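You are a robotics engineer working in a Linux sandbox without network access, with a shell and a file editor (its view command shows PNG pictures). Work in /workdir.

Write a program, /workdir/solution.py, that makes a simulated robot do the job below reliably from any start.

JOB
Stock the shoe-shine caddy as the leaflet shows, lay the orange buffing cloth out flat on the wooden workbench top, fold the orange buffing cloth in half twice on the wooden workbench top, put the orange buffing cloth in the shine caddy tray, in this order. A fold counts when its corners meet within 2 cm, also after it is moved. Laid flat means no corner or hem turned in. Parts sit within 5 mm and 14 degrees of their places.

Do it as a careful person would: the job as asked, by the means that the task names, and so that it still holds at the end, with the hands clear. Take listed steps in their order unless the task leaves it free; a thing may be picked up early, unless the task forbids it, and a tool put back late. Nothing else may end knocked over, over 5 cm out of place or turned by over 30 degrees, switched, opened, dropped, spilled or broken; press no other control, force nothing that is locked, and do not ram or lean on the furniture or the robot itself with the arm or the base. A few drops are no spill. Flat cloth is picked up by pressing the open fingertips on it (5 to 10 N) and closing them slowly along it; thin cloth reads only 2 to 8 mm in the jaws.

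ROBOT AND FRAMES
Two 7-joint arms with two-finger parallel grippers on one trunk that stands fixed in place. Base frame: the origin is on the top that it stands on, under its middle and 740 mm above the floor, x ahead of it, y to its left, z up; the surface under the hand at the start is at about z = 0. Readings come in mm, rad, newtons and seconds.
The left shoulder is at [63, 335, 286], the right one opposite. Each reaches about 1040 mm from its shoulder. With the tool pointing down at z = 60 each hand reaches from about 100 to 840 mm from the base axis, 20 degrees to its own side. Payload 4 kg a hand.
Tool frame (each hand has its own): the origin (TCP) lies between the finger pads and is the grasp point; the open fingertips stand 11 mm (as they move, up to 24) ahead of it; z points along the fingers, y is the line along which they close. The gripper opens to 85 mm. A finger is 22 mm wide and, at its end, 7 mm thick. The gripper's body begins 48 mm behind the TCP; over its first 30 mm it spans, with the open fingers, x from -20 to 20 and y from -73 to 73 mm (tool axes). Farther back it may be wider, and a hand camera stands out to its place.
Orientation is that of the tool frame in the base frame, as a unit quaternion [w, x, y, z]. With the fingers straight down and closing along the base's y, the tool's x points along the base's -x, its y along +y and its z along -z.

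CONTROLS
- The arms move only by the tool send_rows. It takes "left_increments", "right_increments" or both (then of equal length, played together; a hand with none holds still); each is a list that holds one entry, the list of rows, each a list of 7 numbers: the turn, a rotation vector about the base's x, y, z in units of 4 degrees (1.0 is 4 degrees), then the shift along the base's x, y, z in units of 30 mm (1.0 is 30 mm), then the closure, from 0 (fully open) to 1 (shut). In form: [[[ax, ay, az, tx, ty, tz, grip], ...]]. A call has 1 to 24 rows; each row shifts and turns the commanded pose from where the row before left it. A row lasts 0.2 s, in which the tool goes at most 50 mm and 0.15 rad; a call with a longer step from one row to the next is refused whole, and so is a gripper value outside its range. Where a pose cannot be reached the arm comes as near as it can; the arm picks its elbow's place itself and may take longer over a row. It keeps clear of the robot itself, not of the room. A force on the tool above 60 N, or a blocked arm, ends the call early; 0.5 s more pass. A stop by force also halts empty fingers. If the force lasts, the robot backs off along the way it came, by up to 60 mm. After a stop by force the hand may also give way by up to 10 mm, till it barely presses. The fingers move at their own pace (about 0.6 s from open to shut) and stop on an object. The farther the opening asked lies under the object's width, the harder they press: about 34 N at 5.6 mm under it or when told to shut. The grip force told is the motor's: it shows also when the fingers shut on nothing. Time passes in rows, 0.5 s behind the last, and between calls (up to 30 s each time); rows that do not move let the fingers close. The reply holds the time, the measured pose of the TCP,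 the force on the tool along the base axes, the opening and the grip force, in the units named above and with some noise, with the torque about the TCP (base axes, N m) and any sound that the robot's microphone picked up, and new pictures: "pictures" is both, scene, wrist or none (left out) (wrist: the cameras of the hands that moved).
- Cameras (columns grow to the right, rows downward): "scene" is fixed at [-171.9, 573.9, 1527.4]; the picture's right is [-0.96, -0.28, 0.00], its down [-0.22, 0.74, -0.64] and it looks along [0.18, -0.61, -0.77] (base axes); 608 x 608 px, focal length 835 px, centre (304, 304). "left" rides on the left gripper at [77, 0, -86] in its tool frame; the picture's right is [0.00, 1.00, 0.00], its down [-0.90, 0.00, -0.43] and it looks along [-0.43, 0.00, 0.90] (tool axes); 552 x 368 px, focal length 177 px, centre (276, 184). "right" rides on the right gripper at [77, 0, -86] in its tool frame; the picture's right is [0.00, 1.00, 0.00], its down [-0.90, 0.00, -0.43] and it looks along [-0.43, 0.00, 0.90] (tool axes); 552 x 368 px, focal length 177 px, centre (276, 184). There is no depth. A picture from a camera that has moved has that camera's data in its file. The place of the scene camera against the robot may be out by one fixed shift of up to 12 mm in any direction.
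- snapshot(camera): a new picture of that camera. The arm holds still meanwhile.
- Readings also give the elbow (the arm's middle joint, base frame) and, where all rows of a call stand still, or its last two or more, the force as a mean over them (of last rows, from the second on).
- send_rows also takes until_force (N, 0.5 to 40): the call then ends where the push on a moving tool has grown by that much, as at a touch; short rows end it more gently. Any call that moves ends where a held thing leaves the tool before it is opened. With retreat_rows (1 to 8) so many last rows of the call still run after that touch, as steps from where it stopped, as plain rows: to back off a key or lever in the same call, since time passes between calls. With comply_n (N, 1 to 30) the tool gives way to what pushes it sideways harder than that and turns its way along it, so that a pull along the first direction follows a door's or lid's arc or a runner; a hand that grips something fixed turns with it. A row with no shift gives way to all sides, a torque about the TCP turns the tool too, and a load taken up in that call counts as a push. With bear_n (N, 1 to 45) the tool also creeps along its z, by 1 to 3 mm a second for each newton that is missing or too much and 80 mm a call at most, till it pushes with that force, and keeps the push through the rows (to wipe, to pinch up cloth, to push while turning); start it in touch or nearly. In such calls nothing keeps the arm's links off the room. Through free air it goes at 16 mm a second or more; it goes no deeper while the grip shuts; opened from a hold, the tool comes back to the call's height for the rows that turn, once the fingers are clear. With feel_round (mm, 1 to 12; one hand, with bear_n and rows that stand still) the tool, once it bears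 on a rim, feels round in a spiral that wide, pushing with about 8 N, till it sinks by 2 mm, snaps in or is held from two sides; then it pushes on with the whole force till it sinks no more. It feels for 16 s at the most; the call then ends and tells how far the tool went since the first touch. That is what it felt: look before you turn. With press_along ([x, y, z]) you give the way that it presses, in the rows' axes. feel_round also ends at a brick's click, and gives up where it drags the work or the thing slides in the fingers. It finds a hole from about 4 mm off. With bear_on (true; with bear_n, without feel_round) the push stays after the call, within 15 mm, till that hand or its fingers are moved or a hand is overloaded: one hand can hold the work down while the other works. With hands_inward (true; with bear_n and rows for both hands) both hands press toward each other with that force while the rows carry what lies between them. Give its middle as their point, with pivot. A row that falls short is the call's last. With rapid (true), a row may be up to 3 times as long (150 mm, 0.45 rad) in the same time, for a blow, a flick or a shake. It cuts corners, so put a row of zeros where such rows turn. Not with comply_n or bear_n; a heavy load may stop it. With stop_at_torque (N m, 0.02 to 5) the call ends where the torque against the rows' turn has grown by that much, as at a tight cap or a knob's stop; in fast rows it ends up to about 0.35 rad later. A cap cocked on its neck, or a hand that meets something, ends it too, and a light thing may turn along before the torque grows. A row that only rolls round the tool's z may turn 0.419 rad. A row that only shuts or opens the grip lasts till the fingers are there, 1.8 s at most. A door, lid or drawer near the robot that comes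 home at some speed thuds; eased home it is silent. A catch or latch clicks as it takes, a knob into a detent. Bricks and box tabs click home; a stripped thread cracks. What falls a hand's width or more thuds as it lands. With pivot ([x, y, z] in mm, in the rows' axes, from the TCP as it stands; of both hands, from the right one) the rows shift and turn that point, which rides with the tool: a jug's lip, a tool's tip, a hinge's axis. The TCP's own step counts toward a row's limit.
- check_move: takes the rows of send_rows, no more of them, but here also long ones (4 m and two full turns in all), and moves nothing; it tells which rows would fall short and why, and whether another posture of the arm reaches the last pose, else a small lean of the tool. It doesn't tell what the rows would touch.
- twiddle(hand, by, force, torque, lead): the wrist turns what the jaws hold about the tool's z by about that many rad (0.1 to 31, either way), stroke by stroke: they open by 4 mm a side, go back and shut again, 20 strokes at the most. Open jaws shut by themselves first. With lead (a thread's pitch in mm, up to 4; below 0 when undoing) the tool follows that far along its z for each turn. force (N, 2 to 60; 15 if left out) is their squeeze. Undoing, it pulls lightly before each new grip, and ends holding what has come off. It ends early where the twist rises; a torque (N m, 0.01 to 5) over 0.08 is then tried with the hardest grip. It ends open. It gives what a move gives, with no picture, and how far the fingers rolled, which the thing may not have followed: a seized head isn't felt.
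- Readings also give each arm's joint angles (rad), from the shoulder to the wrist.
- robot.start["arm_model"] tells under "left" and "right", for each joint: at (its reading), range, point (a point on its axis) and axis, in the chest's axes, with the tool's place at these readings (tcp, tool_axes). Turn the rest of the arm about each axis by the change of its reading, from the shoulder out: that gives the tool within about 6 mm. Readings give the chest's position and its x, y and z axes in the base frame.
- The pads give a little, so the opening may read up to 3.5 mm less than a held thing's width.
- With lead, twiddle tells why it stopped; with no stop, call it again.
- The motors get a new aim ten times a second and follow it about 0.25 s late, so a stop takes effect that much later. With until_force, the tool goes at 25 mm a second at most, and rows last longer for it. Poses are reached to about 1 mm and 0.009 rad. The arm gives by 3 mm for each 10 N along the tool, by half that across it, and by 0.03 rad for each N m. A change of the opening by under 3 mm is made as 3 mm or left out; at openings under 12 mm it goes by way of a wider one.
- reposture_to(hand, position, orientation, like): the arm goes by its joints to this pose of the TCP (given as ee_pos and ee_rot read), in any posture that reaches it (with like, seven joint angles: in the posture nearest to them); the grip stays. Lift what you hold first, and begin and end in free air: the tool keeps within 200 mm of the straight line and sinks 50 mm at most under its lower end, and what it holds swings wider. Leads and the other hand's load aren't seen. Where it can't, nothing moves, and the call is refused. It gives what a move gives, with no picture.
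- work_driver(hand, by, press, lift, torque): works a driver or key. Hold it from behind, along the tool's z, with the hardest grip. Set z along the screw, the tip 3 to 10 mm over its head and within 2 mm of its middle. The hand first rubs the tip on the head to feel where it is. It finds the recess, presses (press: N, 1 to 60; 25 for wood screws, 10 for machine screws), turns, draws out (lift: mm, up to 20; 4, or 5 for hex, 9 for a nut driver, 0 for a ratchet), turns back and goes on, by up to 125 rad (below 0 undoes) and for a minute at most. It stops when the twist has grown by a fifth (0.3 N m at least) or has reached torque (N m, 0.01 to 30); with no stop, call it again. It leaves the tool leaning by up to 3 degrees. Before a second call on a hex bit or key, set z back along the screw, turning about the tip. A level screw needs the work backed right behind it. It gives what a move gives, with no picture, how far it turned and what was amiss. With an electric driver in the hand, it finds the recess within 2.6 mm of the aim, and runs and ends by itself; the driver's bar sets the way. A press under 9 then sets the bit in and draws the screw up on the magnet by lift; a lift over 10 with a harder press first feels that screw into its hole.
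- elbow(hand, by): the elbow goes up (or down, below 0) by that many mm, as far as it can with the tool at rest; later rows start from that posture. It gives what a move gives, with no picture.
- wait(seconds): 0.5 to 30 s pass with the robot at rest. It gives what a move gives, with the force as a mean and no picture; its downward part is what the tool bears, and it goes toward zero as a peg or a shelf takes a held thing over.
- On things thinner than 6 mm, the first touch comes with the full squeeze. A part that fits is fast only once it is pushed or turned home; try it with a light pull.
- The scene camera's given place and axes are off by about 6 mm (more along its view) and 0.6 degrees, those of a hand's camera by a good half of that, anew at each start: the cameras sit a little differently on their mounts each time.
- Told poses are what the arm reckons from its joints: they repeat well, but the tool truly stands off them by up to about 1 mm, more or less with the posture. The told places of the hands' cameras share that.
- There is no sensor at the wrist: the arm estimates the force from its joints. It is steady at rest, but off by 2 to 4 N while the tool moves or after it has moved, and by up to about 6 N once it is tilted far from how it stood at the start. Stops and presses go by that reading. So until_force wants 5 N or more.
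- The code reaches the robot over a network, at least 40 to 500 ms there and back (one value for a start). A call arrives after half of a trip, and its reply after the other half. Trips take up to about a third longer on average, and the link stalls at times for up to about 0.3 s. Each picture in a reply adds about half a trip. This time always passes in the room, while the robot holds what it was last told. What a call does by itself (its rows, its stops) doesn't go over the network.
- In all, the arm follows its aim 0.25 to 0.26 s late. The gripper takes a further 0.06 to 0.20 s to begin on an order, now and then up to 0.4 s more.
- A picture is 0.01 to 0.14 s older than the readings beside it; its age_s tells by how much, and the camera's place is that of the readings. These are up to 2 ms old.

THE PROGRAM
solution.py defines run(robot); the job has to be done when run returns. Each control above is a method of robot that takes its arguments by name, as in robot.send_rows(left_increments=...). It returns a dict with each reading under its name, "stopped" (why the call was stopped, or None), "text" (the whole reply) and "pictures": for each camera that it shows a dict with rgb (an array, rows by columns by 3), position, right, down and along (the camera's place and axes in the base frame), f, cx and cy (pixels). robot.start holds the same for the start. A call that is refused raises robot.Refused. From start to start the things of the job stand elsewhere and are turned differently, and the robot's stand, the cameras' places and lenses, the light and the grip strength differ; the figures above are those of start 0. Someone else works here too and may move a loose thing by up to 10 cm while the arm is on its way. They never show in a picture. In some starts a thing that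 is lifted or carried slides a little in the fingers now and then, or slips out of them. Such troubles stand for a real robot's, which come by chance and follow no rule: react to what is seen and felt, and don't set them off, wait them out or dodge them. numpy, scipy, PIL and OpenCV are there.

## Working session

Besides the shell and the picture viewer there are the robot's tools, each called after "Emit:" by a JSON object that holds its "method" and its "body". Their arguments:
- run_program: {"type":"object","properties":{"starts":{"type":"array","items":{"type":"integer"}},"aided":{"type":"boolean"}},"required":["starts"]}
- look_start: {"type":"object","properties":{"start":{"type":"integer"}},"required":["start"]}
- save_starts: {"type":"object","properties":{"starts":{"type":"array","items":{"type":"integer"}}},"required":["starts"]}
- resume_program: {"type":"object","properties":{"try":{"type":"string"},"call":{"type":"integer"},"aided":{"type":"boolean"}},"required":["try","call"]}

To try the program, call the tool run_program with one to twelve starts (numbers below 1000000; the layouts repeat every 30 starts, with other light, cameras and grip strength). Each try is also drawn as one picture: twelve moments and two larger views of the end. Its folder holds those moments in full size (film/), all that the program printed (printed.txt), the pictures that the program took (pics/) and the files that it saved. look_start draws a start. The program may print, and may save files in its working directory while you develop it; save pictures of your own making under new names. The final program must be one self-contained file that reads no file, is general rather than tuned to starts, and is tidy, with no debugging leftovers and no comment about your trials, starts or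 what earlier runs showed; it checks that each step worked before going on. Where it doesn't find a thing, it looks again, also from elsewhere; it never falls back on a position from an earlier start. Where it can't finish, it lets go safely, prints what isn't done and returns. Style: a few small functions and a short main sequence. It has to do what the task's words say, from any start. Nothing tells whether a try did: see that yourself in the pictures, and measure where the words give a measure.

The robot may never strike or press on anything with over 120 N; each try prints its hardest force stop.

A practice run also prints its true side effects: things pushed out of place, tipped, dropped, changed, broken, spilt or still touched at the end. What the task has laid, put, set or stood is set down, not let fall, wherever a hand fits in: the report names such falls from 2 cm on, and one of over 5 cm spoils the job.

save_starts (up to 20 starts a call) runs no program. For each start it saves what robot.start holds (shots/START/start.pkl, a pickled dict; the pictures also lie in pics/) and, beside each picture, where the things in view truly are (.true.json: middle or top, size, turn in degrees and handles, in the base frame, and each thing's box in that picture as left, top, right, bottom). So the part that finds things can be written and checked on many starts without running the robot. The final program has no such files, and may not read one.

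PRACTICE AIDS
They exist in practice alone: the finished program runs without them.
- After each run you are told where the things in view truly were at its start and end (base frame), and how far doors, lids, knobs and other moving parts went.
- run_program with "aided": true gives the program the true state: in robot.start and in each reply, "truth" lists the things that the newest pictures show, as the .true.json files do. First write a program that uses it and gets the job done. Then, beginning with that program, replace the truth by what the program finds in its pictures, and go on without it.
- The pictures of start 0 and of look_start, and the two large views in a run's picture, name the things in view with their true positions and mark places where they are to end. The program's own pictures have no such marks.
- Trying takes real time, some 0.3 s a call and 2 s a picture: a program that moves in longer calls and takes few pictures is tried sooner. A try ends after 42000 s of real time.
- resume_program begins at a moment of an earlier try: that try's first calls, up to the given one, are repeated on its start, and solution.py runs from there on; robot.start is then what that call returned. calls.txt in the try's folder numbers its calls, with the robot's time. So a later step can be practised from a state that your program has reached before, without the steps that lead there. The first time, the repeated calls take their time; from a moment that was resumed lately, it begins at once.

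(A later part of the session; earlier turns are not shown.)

Emit:
{"method": "run_program", "body": {"starts": [0,1,3,5,8,14,16,26,2,12,22,29], "aided": true}}

```text
start 0: the program ran to its end; ended at 1306 s after 520 calls; force stops 0; side effects: none; picture: runs/042_start0/film.png
truly, at the start (base frame, mm): black polish tin middle [50.0, -776.0, 21.0], turned -118.0 degrees; tan polish tin middle [200.0, -712.0, 24.0], turned -90.0 degrees; leather cream bottle middle [117.0, -712.0, 48.0], turned -90.0 degrees; polish dauber middle [282.0, -753.0, 55.0], turned -126.0 degrees; orange buffing cloth middle [165.0, -146.0, 23.0], its own corners [[127.0, -121.0, 1.0], [72.0, -190.0, 13.0], [191.0, -102.0, 31.0], [194.0, -26.0, 1.0]], 22% lying open; wooden workbench top top [340.0, -340.0, 0.0], turned -90.0 degrees; shine caddy tray top [181.0, -535.0, 18.0], turned -90.0 degrees; shining board middle [145.0, -590.0, 6.0], turned -90.0 degrees; blue work t-shirt middle [482.0, 143.0, 44.0], its own corners (two of the hem, then the upper outer ends) [[388.0, 135.0, 4.0], [492.0, 161.0, 2.0], [401.0, 14.0, 12.0], [413.0, 202.0, 1.0]], the middle of its top edge [592.0, 111.0, 4.0], 12% lying open; wooden shine caddy middle [145.0, -535.0, 28.0], turned -90.0 degrees; caddy leaflet middle [479.0, -377.0, 133.0], turned -105.0 degrees
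truly, at the end (base frame, mm): black polish tin middle [50.0, -776.0, 21.0], turned -118.0 degrees; tan polish tin middle [200.0, -712.0, 24.0], turned -90.0 degrees; leather cream bottle middle [117.0, -712.0, 48.0], turned -90.0 degrees; polish dauber middle [282.0, -753.0, 55.0], turned -126.0 degrees; orange buffing cloth middle [442.0, -199.0, 3.0], its own corners [[291.0, -349.0, 15.0], [290.0, -64.0, 4.0], [596.0, -48.0, 1.0], [579.0, -339.0, 17.0]], 94% lying open; wooden workbench top top [340.0, -340.0, 0.0], turned -90.0 degrees; shine caddy tray top [181.0, -535.0, 18.0], turned -90.0 degrees

start 1: the program ran to its end; ended at 1305 s after 524 calls; force stops 0; side effects: buffing cloth is still touched; picture: runs/042_start1/film.png
truly, at the start (base frame, mm): black polish tin middle [8.0, -728.0, 24.0], turned -45.0 degrees; tan polish tin middle [93.0, -728.0, 24.0], turned 13.0 degrees; leather cream bottle middle [110.0, -807.0, 36.0], turned 30.0 degrees; polish dauber middle [343.0, -722.0, 13.0], turned 95.0 degrees; orange buffing cloth middle [244.0, -180.0, 19.0], its own corners [[196.0, -141.0, 1.0], [143.0, -215.0, 11.0], [290.0, -169.0, 1.0], [268.0, -67.0, 2.0]], 23% lying open; wooden workbench top top [340.0, -340.0, 0.0], turned -90.0 degrees; shine caddy tray top [181.0, -535.0, 18.0], turned -90.0 degrees; caddy leaflet middle [500.0, -375.0, 133.0], turned -94.0 degrees; blue work t-shirt middle [482.0, 143.0, 44.0], its own corners (two of the hem, then the upper outer ends) [[388.0, 135.0, 4.0], [492.0, 162.0, 2.0], [401.0, 14.0, 12.0], [413.0, 202.0, 1.0]], the middle of its top edge [592.0, 111.0, 4.0], 12% lying open; wooden shine caddy middle [145.0, -535.0, 28.0], turned -90.0 degrees; shining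 board middle [145.0, -590.0, 6.0], turned -90.0 degrees
truly, at the end (base frame, mm): black polish tin middle [8.0, -728.0, 24.0], turned -45.0 degrees; tan polish tin middle [93.0, -728.0, 24.0], turned 13.0 degrees; leather cream bottle middle [110.0, -807.0, 36.0], turned 30.0 degrees; polish dauber middle [337.0, -752.0, 13.0], turned -133.0 degrees; orange buffing cloth middle [621.0, -210.0, 254.0], its own corners [[641.0, -143.0, 278.0], [631.0, -186.0, 127.0], [524.0, -327.0, 304.0], [622.0, -199.0, 197.0]], 17% lying open; shine caddy tray top [181.0, -535.0, 18.0], turned -90.0 degrees; blue work t-shirt middle [482.0, 143.0, 44.0], its own corners (two of the hem, then the upper outer ends) [[388.0, 135.0, 4.0], [492.0, 162.0, 2.0], [401.0, 14.0, 12.0], [413.0, 202.0, 1.0]], the middle of its top edge [592.0, 111.0, 4.0], 12% lying open

start 3: the program ran to its end; ended at 1301 s after 983 calls; force stops 0; side effects: none; picture: runs/042_start3/film.png
truly, at the start (base frame, mm): black polish tin middle [13.0, -775.0, 21.0], turned -149.0 degrees; tan polish tin middle [138.0, -784.0, 19.0], turned -27.0 degrees; leather cream bottle middle [117.0, -712.0, 48.0], turned -90.0 degrees; polish dauber middle [232.0, -752.0, 55.0], turned 76.0 degrees; orange buffing cloth middle [254.0, -198.0, 18.0], its own corners [[209.0, -168.0, 1.0], [153.0, -216.0, 11.0], [315.0, -170.0, 1.0], [297.0, -103.0, 2.0]], 22% lying open; wooden workbench top top [340.0, -340.0, 0.0], turned -90.0 degrees; shine caddy tray top [181.0, -535.0, 18.0], turned -90.0 degrees; caddy leaflet middle [442.0, -398.0, 133.0], turned -90.0 degrees; blue work t-shirt middle [482.0, 143.0, 44.0], its own corners (two of the hem, then the upper outer ends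) [[388.0, 135.0, 4.0], [492.0, 161.0, 2.0], [401.0, 14.0, 12.0], [413.0, 202.0, 1.0]], the middle of its top edge [592.0, 111.0, 4.0], 12% lying open; wooden shine caddy middle [145.0, -535.0, 28.0], turned -90.0 degrees; shining board middle [145.0, -590.0, 6.0], turned -90.0 degrees
truly, at the end (base frame, mm): black polish tin middle [13.0, -775.0, 21.0], turned -149.0 degrees; tan polish tin middle [138.0, -784.0, 19.0], turned -27.0 degrees; leather cream bottle middle [117.0, -712.0, 48.0], turned -90.0 degrees; polish dauber middle [232.0, -752.0, 55.0], turned 76.0 degrees; orange buffing cloth middle [419.0, -161.0, 2.0], its own corners [[544.0, 10.0, 14.0], [259.0, -25.0, 1.0], [293.0, -333.0, 6.0], [579.0, -296.0, 14.0]], 97% lying open; wooden workbench top top [340.0, -340.0, 0.0], turned -90.0 degrees; shine caddy tray top [181.0, -535.0, 18.0], turned -90.0 degrees

start 5: the program ran to its end; ended at 1301 s after 483 calls; force stops 0; side effects: buffing cloth is still touched; picture: runs/042_start5/film.png
truly, at the start (base frame, mm): black polish tin middle [-2.0, -763.0, 24.0], turned -179.0 degrees; tan polish tin middle [172.0, -764.0, 24.0], turned -26.0 degrees; leather cream bottle middle [78.0, -786.0, 36.0], turned -23.0 degrees; polish dauber middle [293.0, -745.0, 55.0], turned -73.0 degrees; orange buffing cloth middle [203.0, -126.0, 20.0], its own corners [[145.0, -83.0, 1.0], [104.0, -150.0, 32.0], [241.0, -98.0, 15.0], [267.0, -46.0, 9.0]], 22% lying open; wooden workbench top top [340.0, -340.0, 0.0], turned -90.0 degrees; shine caddy tray top [181.0, -535.0, 18.0], turned -90.0 degrees; caddy leaflet middle [492.0, -365.0, 133.0], turned -79.0 degrees; blue work t-shirt middle [482.0, 143.0, 44.0],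 its own corners (two of the hem, then the upper outer ends) [[388.0, 135.0, 4.0], [492.0, 161.0, 2.0], [401.0, 14.0, 12.0], [413.0, 202.0, 1.0]], the middle of its top edge [592.0, 111.0, 4.0], 12% lying open; wooden shine caddy middle [145.0, -535.0, 28.0], turned -90.0 degrees; shining board middle [145.0, -590.0, 6.0], turned -90.0 degrees
truly, at the end (base frame, mm): black polish tin middle [-2.0, -763.0, 24.0], turned -179.0 degrees; tan polish tin middle [172.0, -764.0, 24.0], turned -26.0 degrees; leather cream bottle middle [78.0, -786.0, 36.0], turned -23.0 degrees; polish dauber middle [293.0, -745.0, 55.0], turned -73.0 degrees; orange buffing cloth middle [359.0, -233.0, 12.0], its own corners [[409.0, -229.0, 1.0], [294.0, -43.0, 33.0], [522.0, -222.0, 1.0], [330.0, -356.0, 1.0]], 44% lying open; wooden workbench top top [340.0, -340.0, 0.0], turned -90.0 degrees; shine caddy tray top [181.0, -535.0, 18.0], turned -90.0 degrees; wooden shine caddy middle [145.0, -535.0, 28.0], turned -90.0 degrees; blue work t-shirt middle [482.0, 142.0, 44.0], its own corners (two of the hem, then the upper outer ends) [[388.0, 135.0, 4.0], [492.0, 161.0, 2.0], [402.0, 13.0, 15.0], [413.0, 202.0, 1.0]], the middle of its top edge [592.0, 111.0, 4.0], 12% lying open; shining board middle [145.0, -590.0, 6.0], turned -90.0 degrees; caddy leaflet middle [499.0, -703.0, 133.0], turned -89.0 degrees

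start 8: the program ran to its end; ended at 1304 s after 470 calls; force stops 0; side effects: buffing cloth is still touched; picture: runs/042_start8/film.png
truly, at the start (base frame, mm): black polish tin middle [5.0, -698.0, 24.0], turned 142.0 degrees; tan polish tin middle [98.0, -798.0, 12.0], turned 63.0 degrees; leather cream bottle middle [93.0, -717.0, 48.0], turned 1.0 degrees; polish dauber middle [231.0, -811.0, 13.0], turned -1.0 degrees; orange buffing cloth middle [208.0, -179.0, 20.0], its own corners [[169.0, -154.0, 1.0], [117.0, -224.0, 10.0], [251.0, -134.0, 19.0], [269.0, -74.0, 10.0]], 20% lying open; wooden workbench top top [340.0, -340.0, 0.0], turned -90.0 degrees; shine caddy tray top [181.0, -535.0, 18.0], turned -90.0 degrees; caddy leaflet middle [429.0, -290.0, 133.0], turned -90.0 degrees; blue work t-shirt middle [482.0, 143.0, 44.0], its own corners (two of the hem, then the upper outer ends) [[388.0, 135.0, 4.0], [492.0, 161.0, 2.0], [401.0, 14.0, 12.0], [413.0, 202.0, 1.0]], the middle of its top edge [592.0, 111.0, 4.0], 12% lying open; wooden shine caddy middle [145.0, -535.0, 28.0], turned -90.0 degrees; shining board middle [145.0, -590.0, 6.0], turned -90.0 degrees
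truly, at the end (base frame, mm): black polish tin middle [5.0, -698.0, 24.0], turned 142.0 degrees; tan polish tin middle [98.0, -798.0, 12.0], turned 63.0 degrees; leather cream bottle middle [93.0, -717.0, 48.0], turned 1.0 degrees; polish dauber middle [231.0, -811.0, 13.0], turned -1.0 degrees; orange buffing cloth middle [458.0, -203.0, 4.0], its own corners [[385.0, -366.0, 3.0], [388.0, -347.0, 6.0], [405.0, -34.0, 5.0], [396.0, -50.0, 8.0]], 50% lying open; wooden workbench top top [340.0, -340.0, 0.0], turned -90.0 degrees; shine caddy tray top [181.0, -535.0, 18.0], turned -90.0 degrees; blue work t-shirt middle [482.0, 142.0, 44.0], its own corners (two of the hem, then the upper outer ends) [[388.0, 135.0, 4.0], [492.0, 161.0, 2.0], [406.0, 9.0, 11.0], [413.0, 202.0, 1.0]], the middle of its top edge [592.0, 111.0, 4.0], 12% lying open; caddy leaflet middle [491.0, -703.0, 133.0], turned -90.0 degrees; wooden shine caddy middle [145.0, -535.0, 28.0], turned -90.0 degrees; shining board middle [145.0, -590.0, 6.0], turned -90.0 degrees

start 14: the program ran to its end; ended at 1306 s after 483 calls; force stops 0; side effects: buffing cloth is still touched; picture: runs/042_start14/film.png
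truly, at the start (base frame, mm): black polish tin middle [37.0, -775.0, 21.0], turned 145.0 degrees; tan polish tin middle [148.0, -704.0, 24.0], turned -91.0 degrees; leather cream bottle middle [178.0, -834.0, 18.0], turned -179.0 degrees; polish dauber middle [269.0, -810.0, 13.0], turned 177.0 degrees; orange buffing cloth middle [194.0, -175.0, 22.0], its own corners [[150.0, -146.0, 1.0], [88.0, -205.0, 17.0], [286.0, -167.0, 1.0], [268.0, -118.0, 1.0]], 23% lying open; wooden workbench top top [340.0, -340.0, 0.0], turned -90.0 degrees; blue work t-shirt middle [482.0, 143.0, 44.0], its own corners (two of the hem, then the upper outer ends) [[388.0, 135.0, 4.0], [492.0, 161.0, 2.0], [401.0, 14.0, 12.0], [413.0, 202.0, 1.0]], the middle of its top edge [592.0, 111.0, 4.0], 12% lying open; caddy leaflet middle [494.0, -370.0, 133.0], turned -85.0 degrees; wooden shine caddy middle [145.0, -535.0, 28.0], turned -90.0 degrees; shining board middle [145.0, -590.0, 6.0], turned -90.0 degrees
truly, at the end (base frame, mm): black polish tin middle [37.0, -775.0, 21.0], turned 145.0 degrees; tan polish tin middle [148.0, -704.0, 24.0], turned -91.0 degrees; leather cream bottle middle [178.0, -834.0, 18.0], turned -179.0 degrees; polish dauber middle [269.0, -810.0, 13.0], turned 177.0 degrees; orange buffing cloth middle [452.0, -218.0, 24.0], its own corners [[604.0, -88.0, 7.0], [403.0, -54.0, 76.0], [419.0, -367.0, 75.0], [529.0, -371.0, 23.0]], 64% lying open; wooden workbench top top [340.0, -340.0, 0.0], turned -90.0 degrees; blue work t-shirt middle [482.0, 142.0, 44.0], its own corners (two of the hem, then the upper outer ends) [[388.0, 135.0, 4.0], [492.0, 161.0, 2.0], [401.0, 13.0, 12.0], [413.0, 202.0, 1.0]], the middle of its top edge [592.0, 111.0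, 4.0], 12% lying open; wooden shine caddy middle [145.0, -535.0, 28.0], turned -90.0 degrees; heeling board middle [470.0, -65.0, -224.0], turned -90.0 degrees; caddy leaflet middle [493.0, -699.0, 133.0], turned -91.0 degrees; shining board middle [145.0, -590.0, 6.0], turned -90.0 degrees; black top piece middle [471.0, 205.0, -229.0], turned -90.0 degrees

start 16: the program ran to its end; ended at 1301 s after 552 calls; force stops 0; side effects: buffing cloth is still touched; picture: runs/042_start16/film.png
truly, at the start (base frame, mm): black polish tin middle [5.0, -728.0, 24.0], turned 28.0 degrees; tan polish tin middle [222.0, -789.0, 18.0], turned -169.0 degrees; leather cream bottle middle [140.0, -740.0, 48.0], turned 37.0 degrees; polish dauber middle [343.0, -697.0, 13.0], turned 70.0 degrees; orange buffing cloth middle [180.0, -225.0, 17.0], its own corners [[135.0, -202.0, 1.0], [79.0, -242.0, 12.0], [243.0, -198.0, 2.0], [244.0, -142.0, 11.0]], 25% lying open; wooden workbench top top [340.0, -340.0, 0.0], turned -90.0 degrees; shine caddy tray top [181.0, -535.0, 18.0], turned -90.0 degrees; blue work t-shirt middle [482.0, 143.0, 44.0], its own corners (two of the hem, then the upper outer ends) [[388.0, 135.0, 4.0], [492.0, 161.0, 2.0], [401.0, 14.0, 12.0], [413.0, 202.0, 1.0]], the middle of its top edge [592.0, 111.0, 4.0], 12% lying open; shining board middle [145.0, -590.0, 6.0], turned -90.0 degrees; wooden shine caddy middle [145.0, -535.0, 28.0], turned -90.0 degrees; caddy leaflet middle [458.0, -356.0, 133.0], turned -102.0 degrees
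truly, at the end (base frame, mm): black polish tin middle [5.0, -728.0, 24.0], turned 28.0 degrees; tan polish tin middle [222.0, -789.0, 18.0], turned -169.0 degrees; leather cream bottle middle [140.0, -740.0, 48.0], turned 37.0 degrees; polish dauber middle [235.0, -900.0, 13.0], turned -150.0 degrees; orange buffing cloth middle [395.0, -272.0, 2.0], its own corners [[338.0, -66.0, 8.0], [574.0, -207.0, 1.0], [453.0, -480.0, 4.0], [217.0, -340.0, 13.0]], 97% lying open; wooden workbench top top [340.0, -340.0, 0.0], turned -90.0 degrees; shine caddy tray top [181.0, -535.0, 18.0], turned -90.0 degrees; caddy leaflet middle [476.0, -700.0, 133.0], turned -102.0 degrees; wooden shine caddy middle [145.0, -535.0, 28.0], turned -90.0 degrees; shining board middle [145.0, -590.0, 6.0], turned -90.0 degrees

start 26: the program ran to its end; ended at 1301 s after 517 calls; force stops 0; side effects: none; picture: runs/042_start26/film.png
truly, at the start (base frame, mm): black polish tin middle [11.0, -748.0, 24.0], turned -19.0 degrees; tan polish tin middle [209.0, -782.0, 19.0], turned -93.0 degrees; leather cream bottle middle [136.0, -829.0, 18.0], turned 179.0 degrees; polish dauber middle [284.0, -700.0, 55.0], turned -166.0 degrees; orange buffing cloth middle [150.0, -144.0, 18.0], its own corners [[103.0, -138.0, 1.0], [52.0, -197.0, 22.0], [192.0, -107.0, 1.0], [168.0, -41.0, 2.0]], 24% lying open; wooden workbench top top [340.0, -340.0, 0.0], turned -90.0 degrees; shine caddy tray top [181.0, -535.0, 18.0], turned -90.0 degrees; caddy leaflet middle [430.0, -253.0, 133.0], turned -93.0 degrees; blue work t-shirt middle [482.0, 143.0, 44.0], its own corners (two of the hem, then the upper outer ends) [[388.0, 135.0, 4.0], [492.0, 162.0, 2.0], [401.0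, 14.0, 12.0], [413.0, 202.0, 1.0]], the middle of its top edge [592.0, 111.0, 4.0], 12% lying open; wooden shine caddy middle [145.0, -535.0, 28.0], turned -90.0 degrees; shining board middle [145.0, -590.0, 6.0], turned -90.0 degrees
truly, at the end (base frame, mm): black polish tin middle [11.0, -748.0, 24.0], turned -19.0 degrees; tan polish tin middle [209.0, -782.0, 19.0], turned -93.0 degrees; leather cream bottle middle [136.0, -829.0, 18.0], turned 179.0 degrees; polish dauber middle [284.0, -700.0, 55.0], turned -166.0 degrees; orange buffing cloth middle [459.0, -204.0, 4.0], its own corners [[393.0, -45.0, 1.0], [401.0, -52.0, 1.0], [396.0, -366.0, 1.0], [391.0, -355.0, 15.0]], 49% lying open; wooden workbench top top [340.0, -340.0, 0.0], turned -90.0 degrees; shine caddy tray top [181.0, -535.0, 18.0], turned -90.0 degrees; blue work t-shirt middle [482.0, 143.0, 44.0], its own corners (two of the hem, then the upper outer ends) [[388.0, 135.0, 4.0], [492.0, 162.0, 2.0], [401.0, 14.0, 12.0], [413.0, 202.0, 1.0]], the middle of its top edge [592.0, 111.0, 4.0], 12% lying open; caddy leaflet middle [485.0, -700.0, 133.0], turned -92.0 degrees; wooden shine caddy middle [145.0, -535.0, 28.0], turned -90.0 degrees; football boot stand middle [445.0, 60.0, -389.0], turned -90.0 degrees; shining board middle [145.0, -590.0, 6.0], turned -90.0 degrees

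start 2: the program ran to its end; ended at 1302 s after 527 calls; force stops 0; side effects: buffing cloth is still touched; picture: runs/042_start2/film.png
truly, at the start (base frame, mm): black polish tin middle [435.0, -764.0, 24.0], turned -63.0 degrees; tan polish tin middle [516.0, -690.0, 24.0], turned -40.0 degrees; leather cream bottle middle [631.0, -751.0, 18.0], turned -137.0 degrees; polish dauber middle [668.0, -535.0, 13.0], turned -27.0 degrees; orange buffing cloth middle [213.0, -203.0, 18.0], its own corners [[165.0, -217.0, 1.0], [173.0, -308.0, 13.0], [218.0, -155.0, 10.0], [153.0, -101.0, 1.0]], 25% lying open; wooden workbench top top [410.0, -283.0, 0.0], turned -45.0 degrees; shine caddy tray top [436.0, -533.0, 18.0], turned -45.0 degrees; caddy leaflet middle [514.0, -210.0, 133.0], turned -30.0 degrees; wooden shine caddy middle [410.0, -558.0, 28.0], turned -45.0 degrees; shining board middle [449.0, -597.0, 6.0], turned -45.0 degrees
truly, at the end (base frame, mm): black polish tin middle [435.0, -764.0, 24.0], turned -63.0 degrees; tan polish tin middle [516.0, -690.0, 24.0], turned -40.0 degrees; polish dauber middle [668.0, -535.0, 13.0], turned -27.0 degrees; orange buffing cloth middle [449.0, -539.0, 34.0], its own corners [[376.0, -532.0, 19.0], [370.0, -521.0, 23.0], [353.0, -544.0, 19.0], [362.0, -551.0, 23.0]], 18% lying open; shining board middle [449.0, -597.0, 6.0], turned -45.0 degrees; wooden shine caddy middle [410.0, -558.0, 28.0], turned -45.0 degrees; caddy leaflet middle [777.0, -426.0, 133.0], turned -43.0 degrees; blue work t-shirt middle [169.0, 159.0, 44.0], its own corners (two of the hem, then the upper outer ends) [[108.0, 87.0, 4.0], [163.0, 180.0, 2.0], [203.0, 11.0, 12.0], [78.0, 152.0, 1.0]], the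 middle of its top edge [270.0, 214.0, 4.0], 12% lying open

start 12: the program ran to its end; ended at 1304 s after 572 calls; force stops 0; side effects: none; picture: runs/042_start12/film.png
truly, at the start (base frame, mm): black polish tin middle [459.0, -760.0, 24.0], turned -45.0 degrees; tan polish tin middle [552.0, -648.0, 24.0], turned 9.0 degrees; leather cream bottle middle [560.0, -793.0, 36.0], turned -106.0 degrees; polish dauber middle [691.0, -554.0, 13.0], turned -67.0 degrees; orange buffing cloth middle [216.0, -225.0, 23.0], its own corners [[162.0, -225.0, 1.0], [163.0, -310.0, 12.0], [217.0, -160.0, 25.0], [189.0, -111.0, 1.0]], 21% lying open; wooden workbench top top [410.0, -283.0, 0.0], turned -45.0 degrees; shine caddy tray top [436.0, -533.0, 18.0], turned -45.0 degrees; caddy leaflet middle [441.0, -165.0, 133.0], turned -46.0 degrees; wooden shine caddy middle [410.0, -559.0, 28.0], turned -45.0 degrees; shining board middle [449.0, -598.0, 6.0], turned -45.0 degrees
truly, at the end (base frame, mm): black polish tin middle [459.0, -760.0, 24.0], turned -45.0 degrees; tan polish tin middle [552.0, -648.0, 24.0], turned 9.0 degrees; leather cream bottle middle [560.0, -793.0, 36.0], turned -106.0 degrees; polish dauber middle [745.0, -696.0, 13.0], turned 98.0 degrees; orange buffing cloth middle [288.0, -150.0, 2.0], its own corners [[367.0, 48.0, 1.0], [94.0, -54.0, 9.0], [208.0, -348.0, 1.0], [462.0, -234.0, 1.0]], 98% lying open; wooden workbench top top [410.0, -283.0, 0.0], turned -45.0 degrees; shine caddy tray top [436.0, -533.0, 18.0], turned -45.0 degrees; blue work t-shirt middle [169.0, 159.0, 43.0], its own corners (two of the hem, then the upper outer ends) [[108.0, 87.0, 4.0], [163.0, 180.0, 2.0], [206.0, 6.0, 10.0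], [78.0, 152.0, 1.0]], the middle of its top edge [270.0, 214.0, 4.0], 12% lying open; wooden shine caddy middle [410.0, -559.0, 28.0], turned -45.0 degrees

start 22: the program ran to its end; ended at 1308 s after 532 calls; force stops 0; side effects: none; picture: runs/042_start22/film.png
truly, at the start (base frame, mm): black polish tin middle [448.0, -778.0, 24.0], turned -119.0 degrees; tan polish tin middle [599.0, -757.0, 12.0], turned -88.0 degrees; leather cream bottle middle [584.0, -638.0, 48.0], turned 113.0 degrees; polish dauber middle [651.0, -592.0, 55.0], turned 32.0 degrees; orange buffing cloth middle [240.0, -199.0, 20.0], its own corners [[186.0, -208.0, 1.0], [181.0, -283.0, 24.0], [269.0, -125.0, 1.0], [225.0, -86.0, 18.0]], 22% lying open; wooden workbench top top [410.0, -283.0, 0.0], turned -45.0 degrees; shine caddy tray top [436.0, -533.0, 18.0], turned -45.0 degrees; wooden shine caddy middle [410.0, -558.0, 28.0], turned -45.0 degrees; caddy leaflet middle [437.0, -163.0, 133.0], turned -50.0 degrees; shining board middle [449.0, -597.0, 6.0], turned -45.0 degrees
truly, at the end (base frame, mm): black polish tin middle [448.0, -778.0, 24.0], turned -119.0 degrees; tan polish tin middle [599.0, -757.0, 12.0], turned -88.0 degrees; leather cream bottle middle [584.0, -638.0, 48.0], turned 113.0 degrees; polish dauber middle [651.0, -592.0, 55.0], turned 32.0 degrees; orange buffing cloth middle [378.0, -126.0, 3.0], its own corners [[535.0, -193.0, 1.0], [539.0, -189.0, 2.0], [319.0, 35.0, 7.0], [311.0, 31.0, 1.0]], 51% lying open; wooden workbench top top [410.0, -283.0, 0.0], turned -45.0 degrees; shine caddy tray top [436.0, -533.0, 18.0], turned -45.0 degrees; wooden shine caddy middle [410.0, -558.0, 28.0], turned -45.0 degrees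; shining board middle [449.0, -597.0, 6.0], turned -45.0 degrees

start 29: the program ran to its end; ended at 1301 s after 494 calls; force stops 0; side effects: buffing cloth is still touched; picture: runs/042_start29/film.png
truly, at the start (base frame, mm): black polish tin middle [456.0, -797.0, 24.0], turned -75.0 degrees; tan polish tin middle [582.0, -745.0, 18.0], turned -108.0 degrees; leather cream bottle middle [613.0, -660.0, 48.0], turned -159.0 degrees; polish dauber middle [610.0, -571.0, 55.0], turned 130.0 degrees; orange buffing cloth middle [213.0, -196.0, 21.0], its own corners [[155.0, -193.0, 1.0], [152.0, -270.0, 18.0], [233.0, -142.0, 2.0], [204.0, -107.0, 1.0]], 22% lying open; wooden workbench top top [410.0, -283.0, 0.0], turned -45.0 degrees; shine caddy tray top [436.0, -533.0, 18.0], turned -45.0 degrees; caddy leaflet middle [520.0, -208.0, 133.0], turned -60.0 degrees; wooden shine caddy middle [410.0, -558.0, 28.0], turned -45.0 degrees; shining board middle [449.0, -597.0, 6.0], turned -45.0 degrees
truly, at the end (base frame, mm): black polish tin middle [456.0, -797.0, 24.0], turned -75.0 degrees; tan polish tin middle [582.0, -745.0, 18.0], turned -108.0 degrees; leather cream bottle middle [613.0, -660.0, 48.0], turned -159.0 degrees; polish dauber middle [610.0, -571.0, 55.0], turned 130.0 degrees; orange buffing cloth middle [316.0, -171.0, 2.0], its own corners [[99.0, -181.0, 1.0], [304.0, -386.0, 3.0], [529.0, -165.0, 1.0], [326.0, 46.0, 1.0]], 99% lying open; shine caddy tray top [436.0, -533.0, 18.0], turned -45.0 degrees; blue work t-shirt middle [169.0, 159.0, 44.0], its own corners (two of the hem, then the upper outer ends) [[108.0, 87.0, 4.0], [163.0, 180.0, 2.0], [203.0, 11.0, 12.0], [78.0, 152.0, 1.0]], the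 middle of its top edge [270.0, 214.0, 4.0], 12% lying open; football boot stand middle [201.0, 74.0, -389.0], turned -45.0 degrees
```

```bash
cd /workdir; wc -l dev/p*.py dev/x_*.py; ls runs | tail -15
```

```text
    18 dev/p0_head.py
   177 dev/p1_view.py
   248 dev/p2_arm.py
   330 dev/p3_find.py
   196 dev/p4_stock.py
    59 dev/p4b_leaflet.py
   471 dev/p5_cloth.py
    28 dev/x_cloth.py
    56 dev/x_flat.py
   156 dev/x_fold.py
    14 dev/x_leaf.py
    40 dev/x_note.py
    21 dev/x_pin.py
    10 dev/x_res.py
    39 dev/x_run.py
     2 dev/x_s0.py
    44 dev/x_spy.py
    12 dev/x_stock.py
    65 dev/x_truth.py
  1986 total
041_start3
041_start5
041_start8
042_start0
042_start1
042_start12
042_start14
042_start16
042_start2
042_start22
042_start26
042_start29
042_start3
042_start5
042_start8
```

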